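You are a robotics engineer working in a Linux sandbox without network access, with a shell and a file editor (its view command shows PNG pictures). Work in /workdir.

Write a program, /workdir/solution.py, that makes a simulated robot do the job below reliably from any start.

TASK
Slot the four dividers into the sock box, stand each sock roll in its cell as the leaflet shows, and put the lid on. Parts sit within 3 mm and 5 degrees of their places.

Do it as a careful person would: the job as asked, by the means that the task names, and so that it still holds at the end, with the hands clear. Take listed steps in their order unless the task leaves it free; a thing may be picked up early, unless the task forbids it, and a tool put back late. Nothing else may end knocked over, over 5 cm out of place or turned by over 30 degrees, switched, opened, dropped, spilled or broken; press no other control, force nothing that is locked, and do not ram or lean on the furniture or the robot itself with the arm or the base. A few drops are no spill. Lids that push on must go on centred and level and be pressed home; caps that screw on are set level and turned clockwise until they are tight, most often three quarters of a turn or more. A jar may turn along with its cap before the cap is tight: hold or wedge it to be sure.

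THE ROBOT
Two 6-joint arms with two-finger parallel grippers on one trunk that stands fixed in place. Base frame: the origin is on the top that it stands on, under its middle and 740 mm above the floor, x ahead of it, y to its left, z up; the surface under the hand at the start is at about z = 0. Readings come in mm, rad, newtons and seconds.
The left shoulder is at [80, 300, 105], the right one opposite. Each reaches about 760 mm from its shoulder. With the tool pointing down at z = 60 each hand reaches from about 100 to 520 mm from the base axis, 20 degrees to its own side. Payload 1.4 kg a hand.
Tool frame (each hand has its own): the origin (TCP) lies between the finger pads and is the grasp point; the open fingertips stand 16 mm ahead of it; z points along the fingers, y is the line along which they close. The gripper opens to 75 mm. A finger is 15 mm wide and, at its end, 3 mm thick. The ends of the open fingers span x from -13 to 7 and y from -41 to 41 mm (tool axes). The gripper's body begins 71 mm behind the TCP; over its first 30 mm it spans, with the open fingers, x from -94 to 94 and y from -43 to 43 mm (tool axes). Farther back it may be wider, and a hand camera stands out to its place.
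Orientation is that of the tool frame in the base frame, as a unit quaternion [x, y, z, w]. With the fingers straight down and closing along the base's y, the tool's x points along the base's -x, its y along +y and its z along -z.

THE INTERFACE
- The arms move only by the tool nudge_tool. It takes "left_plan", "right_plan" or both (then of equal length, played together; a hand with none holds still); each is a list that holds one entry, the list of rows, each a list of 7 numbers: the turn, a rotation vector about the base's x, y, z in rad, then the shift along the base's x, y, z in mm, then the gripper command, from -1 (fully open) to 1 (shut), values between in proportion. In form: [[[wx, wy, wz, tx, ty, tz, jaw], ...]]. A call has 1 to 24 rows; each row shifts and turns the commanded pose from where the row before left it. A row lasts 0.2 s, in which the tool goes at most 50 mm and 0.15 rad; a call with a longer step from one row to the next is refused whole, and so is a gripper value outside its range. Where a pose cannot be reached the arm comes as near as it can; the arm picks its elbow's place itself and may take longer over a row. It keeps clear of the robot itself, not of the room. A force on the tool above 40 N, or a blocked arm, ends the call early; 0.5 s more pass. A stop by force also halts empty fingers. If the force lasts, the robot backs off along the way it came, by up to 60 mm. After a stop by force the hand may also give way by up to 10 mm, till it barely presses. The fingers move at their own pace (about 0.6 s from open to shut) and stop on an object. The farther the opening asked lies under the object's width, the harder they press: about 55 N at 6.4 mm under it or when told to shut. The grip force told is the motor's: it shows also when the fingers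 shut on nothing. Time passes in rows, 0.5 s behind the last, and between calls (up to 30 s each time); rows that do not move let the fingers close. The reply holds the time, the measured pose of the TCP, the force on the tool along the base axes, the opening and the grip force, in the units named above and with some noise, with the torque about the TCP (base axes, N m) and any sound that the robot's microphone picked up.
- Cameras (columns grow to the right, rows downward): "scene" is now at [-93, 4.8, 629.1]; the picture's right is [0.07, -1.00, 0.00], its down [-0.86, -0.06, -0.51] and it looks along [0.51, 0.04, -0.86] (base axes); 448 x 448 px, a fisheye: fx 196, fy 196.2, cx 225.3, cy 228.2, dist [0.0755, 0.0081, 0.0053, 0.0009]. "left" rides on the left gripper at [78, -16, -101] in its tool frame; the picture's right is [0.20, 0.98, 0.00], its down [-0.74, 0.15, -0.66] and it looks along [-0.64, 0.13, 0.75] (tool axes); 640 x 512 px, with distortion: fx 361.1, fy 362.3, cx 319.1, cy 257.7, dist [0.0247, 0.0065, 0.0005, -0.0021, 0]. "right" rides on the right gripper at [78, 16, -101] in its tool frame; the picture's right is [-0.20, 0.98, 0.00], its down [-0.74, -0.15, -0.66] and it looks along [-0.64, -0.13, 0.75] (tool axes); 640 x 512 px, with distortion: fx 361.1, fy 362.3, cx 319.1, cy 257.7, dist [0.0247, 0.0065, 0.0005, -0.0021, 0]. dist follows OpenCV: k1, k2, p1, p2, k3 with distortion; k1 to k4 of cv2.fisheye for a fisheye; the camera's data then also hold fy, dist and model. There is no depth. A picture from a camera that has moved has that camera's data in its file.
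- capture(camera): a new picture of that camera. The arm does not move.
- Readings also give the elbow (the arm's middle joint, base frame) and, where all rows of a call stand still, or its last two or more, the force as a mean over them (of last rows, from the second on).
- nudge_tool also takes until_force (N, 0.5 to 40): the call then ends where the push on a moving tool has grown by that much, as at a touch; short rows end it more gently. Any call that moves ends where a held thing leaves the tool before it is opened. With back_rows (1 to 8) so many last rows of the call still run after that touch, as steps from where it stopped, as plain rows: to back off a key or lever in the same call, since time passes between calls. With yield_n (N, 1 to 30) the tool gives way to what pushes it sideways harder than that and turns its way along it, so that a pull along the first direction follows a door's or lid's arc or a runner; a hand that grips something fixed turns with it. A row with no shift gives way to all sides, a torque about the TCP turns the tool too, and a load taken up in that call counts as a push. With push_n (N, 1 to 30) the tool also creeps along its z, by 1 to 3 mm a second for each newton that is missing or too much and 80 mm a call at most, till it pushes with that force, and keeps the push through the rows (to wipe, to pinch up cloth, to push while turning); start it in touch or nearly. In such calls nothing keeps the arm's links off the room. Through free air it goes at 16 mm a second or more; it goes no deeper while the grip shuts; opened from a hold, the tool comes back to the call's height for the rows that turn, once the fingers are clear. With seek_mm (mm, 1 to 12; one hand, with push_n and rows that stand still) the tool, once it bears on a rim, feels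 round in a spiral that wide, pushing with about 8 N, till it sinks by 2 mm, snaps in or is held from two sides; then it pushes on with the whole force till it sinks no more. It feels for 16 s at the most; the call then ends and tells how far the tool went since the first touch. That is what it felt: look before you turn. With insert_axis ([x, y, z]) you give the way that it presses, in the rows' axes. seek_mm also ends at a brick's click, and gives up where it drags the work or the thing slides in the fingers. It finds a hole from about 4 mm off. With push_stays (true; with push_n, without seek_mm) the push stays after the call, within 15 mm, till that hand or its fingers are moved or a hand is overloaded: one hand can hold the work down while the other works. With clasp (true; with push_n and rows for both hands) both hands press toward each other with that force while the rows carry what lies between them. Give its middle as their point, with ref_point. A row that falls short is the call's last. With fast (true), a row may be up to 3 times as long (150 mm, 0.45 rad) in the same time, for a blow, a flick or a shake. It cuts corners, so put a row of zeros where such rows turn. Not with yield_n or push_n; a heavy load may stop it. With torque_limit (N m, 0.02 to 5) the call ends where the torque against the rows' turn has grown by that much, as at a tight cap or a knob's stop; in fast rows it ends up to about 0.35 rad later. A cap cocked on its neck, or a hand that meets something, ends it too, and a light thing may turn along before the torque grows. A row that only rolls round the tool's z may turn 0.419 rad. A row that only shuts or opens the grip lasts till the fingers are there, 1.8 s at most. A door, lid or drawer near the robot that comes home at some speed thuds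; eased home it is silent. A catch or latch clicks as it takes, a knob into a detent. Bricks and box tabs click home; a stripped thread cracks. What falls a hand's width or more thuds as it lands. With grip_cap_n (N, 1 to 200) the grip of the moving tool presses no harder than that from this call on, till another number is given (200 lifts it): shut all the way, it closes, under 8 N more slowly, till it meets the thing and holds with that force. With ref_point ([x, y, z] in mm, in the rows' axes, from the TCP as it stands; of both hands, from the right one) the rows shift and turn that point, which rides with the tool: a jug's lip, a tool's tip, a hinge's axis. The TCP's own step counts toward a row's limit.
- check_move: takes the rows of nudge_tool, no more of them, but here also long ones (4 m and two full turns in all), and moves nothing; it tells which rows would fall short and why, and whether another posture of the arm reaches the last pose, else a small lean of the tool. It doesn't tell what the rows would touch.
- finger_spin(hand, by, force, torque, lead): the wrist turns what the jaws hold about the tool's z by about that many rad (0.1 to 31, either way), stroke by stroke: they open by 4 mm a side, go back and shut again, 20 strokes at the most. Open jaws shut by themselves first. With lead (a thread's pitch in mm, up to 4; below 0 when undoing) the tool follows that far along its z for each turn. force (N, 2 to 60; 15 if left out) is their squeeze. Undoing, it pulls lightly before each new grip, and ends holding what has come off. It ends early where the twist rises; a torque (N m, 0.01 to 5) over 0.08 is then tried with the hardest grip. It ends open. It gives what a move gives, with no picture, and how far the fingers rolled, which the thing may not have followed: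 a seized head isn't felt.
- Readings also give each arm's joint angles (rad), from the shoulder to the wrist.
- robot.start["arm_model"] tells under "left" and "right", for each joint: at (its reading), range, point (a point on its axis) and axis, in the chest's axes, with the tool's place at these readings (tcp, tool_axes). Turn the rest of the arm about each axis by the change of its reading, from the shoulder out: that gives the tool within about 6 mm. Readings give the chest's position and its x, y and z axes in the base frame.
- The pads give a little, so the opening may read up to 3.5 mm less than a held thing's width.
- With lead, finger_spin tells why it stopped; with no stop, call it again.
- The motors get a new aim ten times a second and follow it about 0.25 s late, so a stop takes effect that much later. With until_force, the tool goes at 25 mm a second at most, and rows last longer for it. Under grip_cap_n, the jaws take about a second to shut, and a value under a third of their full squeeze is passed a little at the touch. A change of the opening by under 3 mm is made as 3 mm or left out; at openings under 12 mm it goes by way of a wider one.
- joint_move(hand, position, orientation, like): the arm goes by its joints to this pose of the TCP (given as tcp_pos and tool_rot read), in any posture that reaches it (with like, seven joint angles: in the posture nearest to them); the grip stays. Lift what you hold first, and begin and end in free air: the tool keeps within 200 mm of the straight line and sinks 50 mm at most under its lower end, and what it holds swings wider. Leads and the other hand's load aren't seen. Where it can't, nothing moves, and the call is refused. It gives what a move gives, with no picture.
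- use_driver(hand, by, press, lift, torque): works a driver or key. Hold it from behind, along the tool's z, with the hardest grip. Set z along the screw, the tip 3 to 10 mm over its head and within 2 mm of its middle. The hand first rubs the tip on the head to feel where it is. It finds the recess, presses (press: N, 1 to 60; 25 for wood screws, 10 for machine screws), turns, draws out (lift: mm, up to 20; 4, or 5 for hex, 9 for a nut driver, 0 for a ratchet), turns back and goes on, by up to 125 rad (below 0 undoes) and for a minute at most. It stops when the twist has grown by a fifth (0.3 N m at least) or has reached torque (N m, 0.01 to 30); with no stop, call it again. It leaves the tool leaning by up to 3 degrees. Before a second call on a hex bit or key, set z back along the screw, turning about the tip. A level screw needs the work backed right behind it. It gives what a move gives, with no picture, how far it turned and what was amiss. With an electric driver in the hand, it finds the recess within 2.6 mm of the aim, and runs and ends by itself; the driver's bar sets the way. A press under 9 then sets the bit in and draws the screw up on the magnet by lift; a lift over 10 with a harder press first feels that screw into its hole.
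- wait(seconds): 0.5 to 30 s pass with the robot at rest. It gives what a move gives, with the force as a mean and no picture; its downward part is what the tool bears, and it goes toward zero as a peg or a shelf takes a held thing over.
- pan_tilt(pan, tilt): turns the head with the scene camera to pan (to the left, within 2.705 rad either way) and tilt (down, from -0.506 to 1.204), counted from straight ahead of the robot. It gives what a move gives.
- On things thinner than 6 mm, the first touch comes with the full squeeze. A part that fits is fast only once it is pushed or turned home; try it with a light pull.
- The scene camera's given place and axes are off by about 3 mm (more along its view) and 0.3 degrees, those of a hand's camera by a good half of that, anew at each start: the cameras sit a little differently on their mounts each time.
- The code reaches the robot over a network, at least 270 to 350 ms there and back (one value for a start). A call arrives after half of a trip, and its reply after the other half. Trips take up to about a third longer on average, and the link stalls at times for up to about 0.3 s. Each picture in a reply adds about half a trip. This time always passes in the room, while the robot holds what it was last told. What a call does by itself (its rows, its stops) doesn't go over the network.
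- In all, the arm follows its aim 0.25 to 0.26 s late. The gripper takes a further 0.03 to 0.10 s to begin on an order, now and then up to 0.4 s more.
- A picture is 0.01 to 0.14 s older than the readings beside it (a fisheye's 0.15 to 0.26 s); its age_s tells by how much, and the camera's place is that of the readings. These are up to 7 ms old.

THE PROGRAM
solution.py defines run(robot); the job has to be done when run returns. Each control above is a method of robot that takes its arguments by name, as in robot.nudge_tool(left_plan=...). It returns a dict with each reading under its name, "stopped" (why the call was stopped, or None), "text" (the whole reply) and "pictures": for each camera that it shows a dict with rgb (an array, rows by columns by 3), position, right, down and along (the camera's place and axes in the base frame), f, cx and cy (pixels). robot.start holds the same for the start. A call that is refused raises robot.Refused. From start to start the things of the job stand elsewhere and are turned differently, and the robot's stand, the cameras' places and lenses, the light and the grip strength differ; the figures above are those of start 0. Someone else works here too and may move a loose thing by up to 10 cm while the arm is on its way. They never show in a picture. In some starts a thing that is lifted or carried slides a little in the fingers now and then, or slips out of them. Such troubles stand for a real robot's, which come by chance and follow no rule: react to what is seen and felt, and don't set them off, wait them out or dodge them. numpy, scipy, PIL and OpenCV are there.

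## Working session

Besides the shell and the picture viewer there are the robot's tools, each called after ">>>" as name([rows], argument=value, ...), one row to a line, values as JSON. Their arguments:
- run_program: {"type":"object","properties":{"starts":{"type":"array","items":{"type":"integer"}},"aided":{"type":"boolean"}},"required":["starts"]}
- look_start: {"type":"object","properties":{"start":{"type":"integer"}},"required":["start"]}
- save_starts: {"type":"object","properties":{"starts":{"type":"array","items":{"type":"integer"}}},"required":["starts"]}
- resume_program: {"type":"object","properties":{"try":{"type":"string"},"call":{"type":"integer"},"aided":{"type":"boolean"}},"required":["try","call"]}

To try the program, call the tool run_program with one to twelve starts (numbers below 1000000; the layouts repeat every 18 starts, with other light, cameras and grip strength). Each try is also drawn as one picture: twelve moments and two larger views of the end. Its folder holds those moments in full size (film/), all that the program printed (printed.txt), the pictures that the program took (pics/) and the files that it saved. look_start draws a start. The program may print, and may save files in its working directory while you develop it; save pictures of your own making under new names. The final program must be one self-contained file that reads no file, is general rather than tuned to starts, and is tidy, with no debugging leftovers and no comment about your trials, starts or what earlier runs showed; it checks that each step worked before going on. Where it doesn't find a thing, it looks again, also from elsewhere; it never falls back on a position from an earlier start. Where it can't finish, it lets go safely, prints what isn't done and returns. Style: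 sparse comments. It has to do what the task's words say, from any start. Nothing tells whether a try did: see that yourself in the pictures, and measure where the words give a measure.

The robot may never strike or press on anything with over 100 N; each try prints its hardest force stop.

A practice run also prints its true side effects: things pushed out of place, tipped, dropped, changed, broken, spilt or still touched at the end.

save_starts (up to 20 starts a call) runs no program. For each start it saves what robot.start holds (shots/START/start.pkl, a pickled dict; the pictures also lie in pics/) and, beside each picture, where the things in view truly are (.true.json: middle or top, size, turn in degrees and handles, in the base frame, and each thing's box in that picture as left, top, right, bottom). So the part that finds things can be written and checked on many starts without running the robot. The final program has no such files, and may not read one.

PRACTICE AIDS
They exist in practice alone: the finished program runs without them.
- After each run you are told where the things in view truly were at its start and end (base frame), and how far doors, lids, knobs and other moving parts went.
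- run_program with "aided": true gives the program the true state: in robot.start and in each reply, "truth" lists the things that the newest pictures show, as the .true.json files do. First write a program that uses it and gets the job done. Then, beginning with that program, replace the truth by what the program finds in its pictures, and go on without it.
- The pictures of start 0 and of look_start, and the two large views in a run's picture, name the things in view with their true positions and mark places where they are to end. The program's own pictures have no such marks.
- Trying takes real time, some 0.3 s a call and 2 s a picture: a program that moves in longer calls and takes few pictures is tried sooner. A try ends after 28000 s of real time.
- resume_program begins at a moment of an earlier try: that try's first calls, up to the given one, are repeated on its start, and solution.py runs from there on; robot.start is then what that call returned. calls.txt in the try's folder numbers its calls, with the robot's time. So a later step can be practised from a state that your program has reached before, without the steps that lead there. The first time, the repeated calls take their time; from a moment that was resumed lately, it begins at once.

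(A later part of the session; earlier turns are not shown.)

View /tmp/m.png

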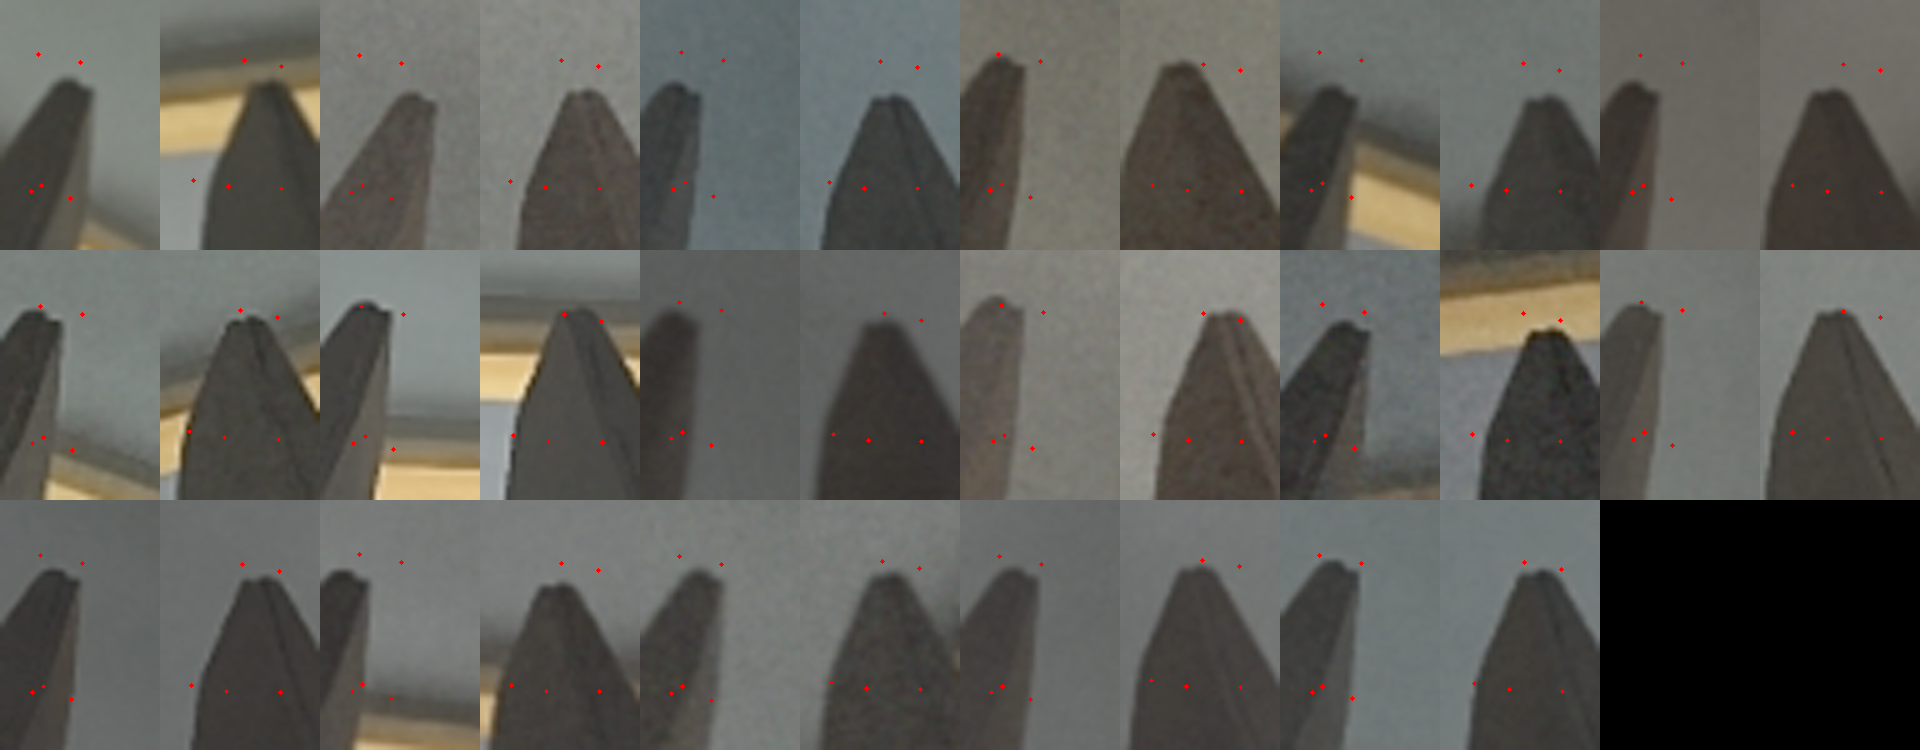

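```bash
cd /workdir && ls src dev && wc -l src/*.py && cat src/a_geom.py src/b_arm.py
```

```text
dev:
basic.py
boxviews.pkl
cal.pkl
cam.py
env.py
ex1.py
ex2.py
ex3.py
ex4.py
ex5.py
fit.py
kin.py
lib.py
load.py
mont.py
patches.pkl
poses.pkl
reach.py
rec.py
replay.py
spiral.npy
t1.py
t10.py
t11.py
t12.py
t13.py
t14.py
t14b.py
t14c.py
t15.py
t16.py
t17.py
t18.py
t18r.py
t19.py
t2.py
t20.py
t21.py
t22.py
t23.py
t24.py
t25.py
t26.py
t3.py
t4.py
t5.py
t6.py
t7.py
t8.py
t9.py
x1.py
x2.py
zoom.py

src:
a_geom.py
b_arm.py
c_view.py
d_find.py
  165 src/a_geom.py
  252 src/b_arm.py
  139 src/c_view.py
  241 src/d_find.py
  797 total
"""Assembles the sock organiser: dividers, sock rolls, lid. Lengths are in mm, angles in rad."""
import cv2
import numpy as np
from scipy.ndimage import map_coordinates, maximum_filter, uniform_filter1d
from scipy.optimize import linear_sum_assignment
from scipy.signal import fftconvolve
from scipy.spatial.transform import Rotation as Rot

DEG = np.pi / 180
X, Y, Z = np.eye(3)
DOWN = np.diag([-1.0, 1.0, -1.0])

# The product's measures. The box's x runs from its label to its back, a divider's x along it.
BOX, WALL, RIM, FLOOR = np.array([116.0, 137.0]), 7.0, 80.0, 6.5
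PITCH = np.array([74.0, 88.0])
LENGTH, PLATE, TALL = {'long': 258.0, 'short': 216.0}, 4.0, 48.0
ROLL_R, ROLL_H, GROOVE, SPIRAL = 24.0, 64.0, 62.0, 8.4
LID_BAR, LID_TOP, LID_PLUG, KNOB_R, KNOB_TOP = 19.0, 11.0, 5.0, 14.0, 35.0
SHEET, SHEET_LEAN, PANEL = np.array([420.0, 297.0]), 28.5 * DEG, np.array([0, -151.3, 64.5])


class Trouble(Exception):
    """A step did not work out."""


# ---------------------------------------------------------------- geometry

def unit(v):
    v = np.asarray(v, float)
    return v / (np.linalg.norm(v, axis=-1, keepdims=True) + 1e-12)


def rot(v):
    return Rot.from_rotvec(v).as_matrix()


def rotvec(R):
    return Rot.from_matrix(R).as_rotvec()


def frame(p=(0, 0, 0), R=None):
    T = np.eye(4)
    T[:3, 3] = p
    if R is not None:
        T[:3, :3] = R
    return T


def upright(p, yaw=0.0):
    return frame(p, rot(Z * yaw))


def yaw_of(T):
    return np.arctan2(T[1, 0], T[0, 0])


def wrap(a, period=2 * np.pi):
    return (a + period / 2) % period - period / 2


def inv(T):
    return frame(-T[:3, :3].T @ T[:3, 3], T[:3, :3].T)


def apply(T, P):
    return np.asarray(P, float) @ T[:3, :3].T + T[:3, 3]


def shifted(T, d):
    return frame(T[:3, 3] + d, T[:3, :3])


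def twist(d):
    return frame(d[3:], rot(d[:3]))


def untwist(T):
    return np.r_[rotvec(T[:3, :3]), T[:3, 3]]


def adjoint(T):
    """Carries a twist from the frame T into the frame in which T is given."""
    A = np.kron(np.eye(2), T[:3, :3])
    A[3:, :3] = np.cross(T[:3, 3], T[:3, :3].T).T
    return A


def spread(turn, shift):
    """Covariance of a twist, from deviations in degrees and mm."""
    return np.diag(np.r_[np.ones(3) * turn * DEG, np.ones(3) * shift] ** 2)


def tool_at(p, yaw, lean=0.0):
    """Fingers down with the camera looking along yaw; lean tips them that way."""
    return frame(p, rot(Z * yaw) @ rot(-Y * lean) @ DOWN)


def grid(*axes):
    return np.stack(np.meshgrid(*axes, indexing='ij'), -1).reshape(-1, len(axes)).astype(float)


def ring(radius, z, n=16):
    a = np.arange(n) * 2 * np.pi / n
    return np.c_[radius * np.cos(a), radius * np.sin(a), np.full(n, z)]


class Kinematics:
    JOINTS = [0, 1, 3, 4, 5, 6]

    def __init__(self, model, chest):
        self.home = np.array(model['at'])[self.JOINTS]
        self.low, self.high = np.array(model['range'])[self.JOINTS].T
        self.point = np.array(model['point'])[self.JOINTS] + chest
        self.axis = unit(np.array(model['axis'])[self.JOINTS])
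        self.tool = frame(model['tcp'] + chest, Rot.from_matrix(np.array(model['tool_axes']).T).as_matrix())
        self.base = self.point[0] * [1, 1, 0]
        self.cross = np.array([np.cross(a, np.eye(3)).T for a in self.axis])

    def chain(self, q):
        """Tool frames, joint points and joint axes for rows of joint angles."""
        d = np.atleast_2d(q) - self.home
        T = np.tile(np.eye(4), (len(d), 1, 1))
        points, axes = [], []
        for j, K in enumerate(self.cross):
            points.append(T[:, :3, :3] @ self.point[j] + T[:, :3, 3])
            axes.append(T[:, :3, :3] @ self.axis[j])
            step = np.tile(np.eye(4), (len(d), 1, 1))
            step[:, :3, :3] += np.sin(d[:, j, None, None]) * K + (1 - np.cos(d[:, j, None, None])) * (K @ K)
            step[:, :3, 3] = self.point[j] - step[:, :3, :3] @ self.point[j]
            T = T @ step
        return T @ self.tool, np.stack(points, 1), np.stack(axes, 1)

    def pose(self, q):
        return self.chain(q)[0][0]

    def jacobian(self, q):
        """Twist of the tool in its own frame for each joint."""
        T, P, A = (a[0] for a in self.chain(q))
        return np.c_[A @ T[:3, :3], np.cross(A, T[:3, 3] - P) @ T[:3, :3]].T

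    def solve(self, goals):
        """Joint angles for each tool frame; NaN where there are none."""
        goals = np.asarray(goals).reshape(-1, 4, 4)
        wrist = goals[:, :3, :3] @ apply(inv(self.tool), self.point[5]) + goals[:, :3, 3] - self.base
        ahead = self.tool[:3, 3] - self.base
        q = np.tile(self.home, (len(goals), 1))
        q[:, 0] += self.axis[0, 2] * (np.arctan2(wrist[:, 1], wrist[:, 0]) - np.arctan2(ahead[1], ahead[0]))
        T, _, A = self.chain(q)
        q[:, 5] += np.arctan2((np.cross(T[:, :3, 1], goals[:, :3, 1]) * A[:, 5]).sum(1), (T[:, :3, 1] * goals[:, :3, 1]).sum(1))
        for _ in range(25):
            T, P, A = self.chain(q)
            e = np.c_[rotvec(goals[:, :3, :3] @ T[:, :3, :3].transpose(0, 2, 1)), (goals - T)[:, :3, 3] / 200]
            if np.abs(e).max() < 2e-5:
                break
            J = np.concatenate([A, np.cross(A, T[:, None, :3, 3] - P) / 200], 2)
            dq = np.linalg.solve(J @ J.transpose(0, 2, 1) + 1e-3 * np.eye(6), J @ e[..., None])[..., 0]
            q += dq * np.minimum(1, 0.4 / (np.abs(dq).max(1, keepdims=True) + 1e-9))
        q[:, 5] = wrap(q[:, 5])
        q[np.abs(e).max(1) > 1e-3] = np.nan
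        return q

    def margin(self, q):
        """Least angle to a joint's end or to the stretched elbow."""
        m = np.minimum(q - self.low - [0, 0, 0.3, 0, 0, 0], self.high - q).min(-1)
        return np.where(np.isnan(m), -9.0, m)


# ---------------------------------------------------------------- arms

LINK = 45.0


class Solid:
    """A block about the frame T, widened by a radius."""

    def __init__(self, T, half, radius=0.0):
        self.T, self.back, self.half, self.radius = T, inv(T), np.array(half, float), radius

    def hull(self):
        P = grid(*[[-1, 0, 1]] * 3) * self.half
        return apply(self.T, (P[:, None] + ring(self.radius, 0, 8)).reshape(-1, 3))

    def gap(self, P):
        d = np.abs(apply(self.back, P)) - self.half
        a, b, c = np.moveaxis(d, -1, 0)
        flat = np.hypot(np.maximum(a, 0), np.maximum(b, 0)) + np.minimum(np.maximum(a, b), 0) - self.radius
        return np.hypot(np.maximum(flat, 0), np.maximum(c, 0)) + np.minimum(np.maximum(flat, c), 0)


def block(T, half, height, radius=0.0):
    return Solid(T @ frame(Z * height / 2), [*half, height / 2], radius)


def post(p, radius, height):
    return block(frame([p[0], p[1], 0]), [0, 0], height, radius)


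MAST = [Solid(frame([-83, 0, 305], rot(-Y * 0.32)), [17, 15, 270]), block(frame(), [36, 36], 70), post([0, 0], 52, 40)]


def link_points(P):
    """Points along the links, from the wrist to the shoulder."""
    return np.stack([P[:, 5], P[:, 4]] + [P[:, j] + s * (P[:, j - 1] - P[:, j]) for j in (3, 2) for s in np.arange(5) / 5] + [P[:, 1]], 1)


def hand_hulls(width):
    """Convex parts of the hand that its camera sees, in the tool frame."""
    tip = [[9, 0, 17], [9, 3, 17], [-5, 0, 17], [-5, 3, 17]]
    knee = [[9, 0, -13], [9, 8, -13], [-26, 0, -10], [-26, 8, -13]]
    root = [[10, 28, -52], [10, 28, -72], [10, 0, -72], [-62, 0, -62], [-62, 28, -62]]
    parts = [(np.array(P) + [0, width / 2, 0]) * [1, s, 1] for s in (1, -1) for P in (tip + knee, knee + root)]
    return parts + [grid([-60, 10], np.array([-38, 28]) + width / 2, [-63, -75]), grid([-90, 8], [-46, 46], [-70, -85])]


def hand_balls(width, side):
    """Rows of x, y, z and radius that fill the hand, in the tool frame."""
    finger = np.array([[6.5, 1.5, 14.5, 1.5], [-2.5, 1.5, 14.5, 1.5], [5.5, 2.5, 2, 2.5], [-11, 2.5, 2, 2.5], [4, 3.8, -12, 3.8],
                       [-9, 3.8, -12, 3.8], [-22, 3.8, -12, 3.8], [1, 7, -26, 7], [-15, 7, -26, 7], [-30, 7, -28, 7],
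                       [-2, 12, -45, 12], [-22, 12, -45, 12], [-42, 12, -48, 12], [-4, 14, -62, 14], [-48, 14, -62, 14]])
    finger[:, 1] += width / 2
    body = np.c_[grid([-78, -52, -26, 0], [-30, 0, 30], [-86]), np.full(12, 17)]
    return np.r_[finger, finger * [1, -1, 1, 1], body, [[78, -16 * side, -101, 22], [45, -10 * side, -112, 16]]]


class Arm:
    # How far off may be: the joints' zeros, the tool's frame, the arm's foot, and each joint by its play.
    ERRORS = np.r_[np.array([0.5, 0.2, 0.5, 2, 2, 2, 0.3, 0.3, 0.3]) * DEG, 2, 2, 2, np.array([0.3, 1, 0.1]) * DEG, 7, 7, 2,
                   np.array([0.13, 0.13, 0.08, 0.16, 0.2, 0.1]) * DEG]
    SAG = 0.0019 * DEG  # of the shoulder, for each mm that the wrist stands out

    def __init__(self, robot, name, chest):
        self.robot, self.name, self.side = robot, name, 1 if name == 'left' else -1
        self.kin = Kinematics(robot.start['arm_model'][name], chest)
        self.read(robot.start)
        self.aim, self.opening, self.load = self.q.copy(), 75.0, np.zeros((0, 4))
        self.lag = np.outer([-1, 1], [2, 3, 3, 5, 6, 12]) / 1000
        self.mount = inv(self.told) @ View(robot.start['pictures'][name]).T
        self.bias, self.doubt, self.seen_at = np.zeros(24), np.diag(self.ERRORS ** 2), self.q
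        self.raised = self.kin.solve([tool_at(self.kin.base + [r, 0, z], 0, lean * DEG) for r, z, lean in
                                      ((270, 195, 15), (350, 215, 28), (200, 190, 10), (300, 260, 40), (430, 230, 40))])

    def read(self, reply):
        """Takes the readings; the tool's pose is told more finely than the joints."""
        name = self.name
        q = np.array(reply[name + '_joint angles'])[Kinematics.JOINTS]
        self.told = frame(reply[name + '_tcp_pos'], Rot.from_quat(reply[name + '_tool_rot']).as_matrix())
        weight = np.array([1000, 1000, 1000, 8, 8, 8])
        J = self.kin.jacobian(q) * weight[:, None]
        self.q = q + np.linalg.solve(J.T @ J + 800 ** 2 * np.eye(6), J.T @ (weight * untwist(inv(self.kin.pose(q)) @ self.told)))
        self.reply, self.width, self.force = reply, reply[name + '_width'], np.array(reply[name + '_wrist_force'])

    def offset(self, q):
        wrist = self.kin.chain(np.nan_to_num(q))[1][:, 5] - self.kin.base
        return self.bias[:6] + self.bias[18:] + np.outer(self.SAG * np.hypot(wrist[:, 0], wrist[:, 1]), np.eye(6)[1])

    def foot(self):
        return frame(self.kin.base) @ twist(self.bias[12:18]) @ frame(-self.kin.base)

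    def chain(self, q):
        """True tool frames and joint points, as far as the camera has shown them."""
        T, P, _ = self.kin.chain(q + self.offset(q))
        return self.foot() @ T @ twist(self.bias[6:12]), apply(self.foot(), P)

    def pose(self, q=None):
        return self.chain(self.q if q is None else q)[0][0]

    def solve(self, goals):
        q = self.kin.solve(inv(self.foot()) @ np.asarray(goals) @ inv(twist(self.bias[6:12])))
        return q - self.offset(q - self.offset(q))

    def effect(self):
        """Twist of the camera for each error."""
        J = self.kin.jacobian(self.q)
        return adjoint(inv(self.mount)) @ np.c_[J, np.eye(6), adjoint(inv(self.pose()) @ frame(self.kin.base)), J]

    def camera(self):
        """The camera's frame and its covariance; the joints' play is known only near where it was last seen."""
        keep = np.r_[np.ones(18), np.full(6, np.exp(-np.linalg.norm(self.q - self.seen_at) / 0.5 - 0.05))]
        self.bias, self.seen_at = self.bias * keep, self.q
        self.doubt = self.doubt * np.outer(keep, keep) + np.diag((1 - keep ** 2) * self.ERRORS ** 2)
        return self.pose() @ self.mount, self.effect() @ self.doubt @ self.effect().T

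    def learn(self, error, C):
        """Takes in by what twist the camera was seen to be off."""
        H = self.effect()
        gain = self.doubt @ H.T @ np.linalg.inv(H @ self.doubt @ H.T + C)
        self.bias = self.bias + gain @ error
        self.doubt = self.doubt - gain @ H @ self.doubt

    def clearance(self, q, solids, width=None, load=None):
        """Least gap between the arm with its load and itself, the solids or the table, for rows of joint angles."""
        T, P = self.chain(np.nan_to_num(q))
        balls = np.r_[hand_balls(self.opening if width is None else width, self.side), self.load if load is None else load]
        hand = np.einsum('nij,kj->nki', T[:, :3, :3], balls[:, :3]) + T[:, None, :3, 3]
        links = link_points(P)
        points, radii = np.concatenate([hand, links], 1), np.r_[balls[:, 3], np.full(links.shape[1], LINK)]
        own = np.linalg.norm(hand[:, :, None] - links[:, None, -5:], axis=3).min(2) - LINK
        gap = np.minimum((points[..., 2] - radii).min(1), (np.minimum(own, post(self.kin.base, 55, 130).gap(hand)) - balls[:, 3]).min(1))
        for solid in solids:
            gap = np.minimum(gap, (solid.gap(points) - radii).min(1))
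        return gap

    def body(self):
        """The arm as solids."""
        T, P = self.chain(self.q)
        links = [Solid(frame(p), [0, 0, LINK], LINK) for p in link_points(P)[0]]
        return links + [Solid(T[0] @ frame([0, 0, -55]), [100, 60, 75]), post(self.kin.base, 55, 130),
                        block(frame(self.kin.base - Y * 50 * self.side), [38, 54], 8)]

    def send(self, aims, rest=0, **options):
        """Plays rows of aimed joint angles, then rests."""
        T = self.kin.chain([self.aim, *aims])[0]
        jaw = float(1 - self.opening / 37.5)
        rows = [[*map(float, rotvec(b[:3, :3] @ a[:3, :3].T)), *map(float, (b - a)[:3, 3]), jaw] for a, b in zip(T, T[1:])]
        rows += [[0.0] * 6 + [jaw]] * rest
        for i in range(0, len(rows), 24):
            self.read(self.robot.nudge_tool(**{self.name + '_plan': [rows[i:i + 24]]}, **options))
            if self.reply['stopped'] or 'out of reach' in self.reply['text']:
                self.aim = self.q - self.lag.mean(0)
                raise Trouble(f"{self.name} arm stopped: {self.reply['stopped'] or 'out of reach'}")
        if len(aims):
            self.aim = np.array(aims[-1])

    def steps(self, a, b, pace):
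        """Joint angles from a to b, so close that the tool goes about pace mm from one to the next."""
        T = self.kin.chain(np.linspace(a, b, 9))[0]
        way = np.linalg.norm(np.diff(T[:, :3, 3], axis=0), axis=1).max()
        turn = np.linalg.norm(rotvec(T[1:, :3, :3] @ T[:-1, :3, :3].transpose(0, 2, 1)), axis=1).max()
        return np.linspace(a, b, 1 + max(1, int(np.ceil(8 * max(way, 310 * turn) / pace))))[1:]

    def follow(self, path, pace=40.0, rest=2, learn=0.0):
        """Follows joint angles, aiming past each by what friction holds the joint back."""
        aims, at, aim, way = [], self.q, self.aim, np.zeros(6)
        for q in path:
            go = np.abs(q - at) > 0.0007
            way = np.where(go, np.sign(q - at), way)
            new = np.where(go, q - np.where(way > 0, *self.lag), aim)
            aims += list(self.steps(aim, new, pace))
            at, aim = np.where(go, q, at), new
        self.send(aims, rest)
        miss = np.clip(self.q - self.aim - np.where(way > 0, *self.lag), -0.006, 0.006) * (way != 0)
        self.lag += learn * miss * np.array([np.where(way > 0, 1, 0.5), np.where(way > 0, 0.5, 1)])

    def glide(self, goal, pace=15.0, rest=2):
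        """Goes straight to a pose."""
        T = self.pose()
        d = untwist(inv(T) @ goal)
        n = int(max(np.linalg.norm(d[3:]), 310 * np.linalg.norm(d[:3])) / pace * 1.1) + 1
        path = self.solve([T @ twist(d * (k + 1) / n) for k in range(n)])
        if self.kin.margin(path).min() < -0.01:
            raise Trouble(f'{self.name} arm cannot reach')
        self.follow(path, min(2 * pace + 6, 42), rest)

    def settle(self, goal, point=(0, 0, 0), near=0.7, turn=0.006, tries=5):
        """Creeps to a pose; the big joints make up, at the point, for steps that are too fine for the wrist."""
        for _ in range(tries):
            e = untwist(inv(self.pose()) @ goal)
            off = e[3:] + np.cross(e[:3], point)
            if np.linalg.norm(off) < near and np.linalg.norm(e[:3]) < turn:
                break
            J = self.kin.jacobian(self.q)
            dq = np.linalg.solve(J, e)
            dq[3:] *= np.abs(dq[3:]) > 0.6 * turn
            J = J[3:] + np.cross(J[:3].T, point).T
            dq[:3] = np.linalg.solve(J[:, :3], off - J[:, 3:] @ dq[3:])
            self.follow([self.q + np.clip(dq, -0.1, 0.1)], 8, 1, learn=0.5)

    def travel(self, goal, solids, room=15.0):
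        """Goes to joint angles, by way of raised poses where the straight way is blocked."""
        start, known = self.q, {}
        ends = self.clearance([start, goal], solids) - 2

        def free(a, b):
            if (key := (a.tobytes(), b.tobytes())) not in known:
                q = self.steps(a, b, 10)
                k = np.arange(1, len(q) + 1)
                need = np.minimum.reduce([np.full(len(q), room), ends[0] + 2 * k + 99 * (a is not start),
                                          ends[1] + 2 * k[::-1] + 99 * (b is not goal)])
                known[key] = (self.clearance(q, solids) >= need).all()
            return known[key]

        def vias(raised, *ends):
            return [np.r_[a[0], raised[1:5], b[5]] for a, b in ends]

        middle, ways = (start + goal) / 2, [[]]
        for q in self.raised:
            ways += [vias(q, (a, a)) for a in (middle, start, goal)]
            ways += [vias(q, (start, start), (goal, goal)), vias(q, (start, start), (start, goal), (goal, goal)),
                     vias(q, (start, start), (goal, start), (goal, goal)), vias(q, (start, start), (start, 0 * q), (goal, 0 * q), (goal, goal))]
            ways += [vias(q, (start, start)) + vias(p, (goal, goal)) for p in self.raised]
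        for way in sorted(([start, *w, goal] for w in ways), key=lambda w: np.linalg.norm(np.diff(w, axis=0), axis=1).sum()):
            if all(free(a, b) for a, b in zip(way, way[1:])):
                return self.follow(way[1:])
        raise Trouble(f'no free way for the {self.name} arm')

    def grip(self, opening):
        self.opening = opening
        self.send([], 3)

    def look(self, picture, table):
        view = View(picture, table)
        view.T, view.C = self.camera()
        for P in hand_hulls(self.width):
            view.hide(apply(inv(self.mount), P), 6)
        return view

    def fix(self, view, model, T):
        """Corrects the arm's pose and the view's by a thing that stands at T."""
        A = adjoint(inv(view.T) @ T)
        back = np.linalg.inv(A)
        fit = Fit(view, model, T, back @ view.C @ back.T + spread(0.15, 0.7), 50 if view.C[2, 2] > DEG ** 2 / 4 else 25)
        if fit.hits >= 25 and fit.share > 0.4 and fit.strain < 45:
            C = np.linalg.inv(fit.H + np.linalg.inv(spread(30, 300)))
            self.learn(-A @ C @ fit.pull, A @ (C + spread(0.05, 0.2)) @ A.T)
            view.T, view.C = self.pose() @ self.mount, self.effect() @ self.doubt @ self.effect().T
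            fit.good = True
        return fit
```

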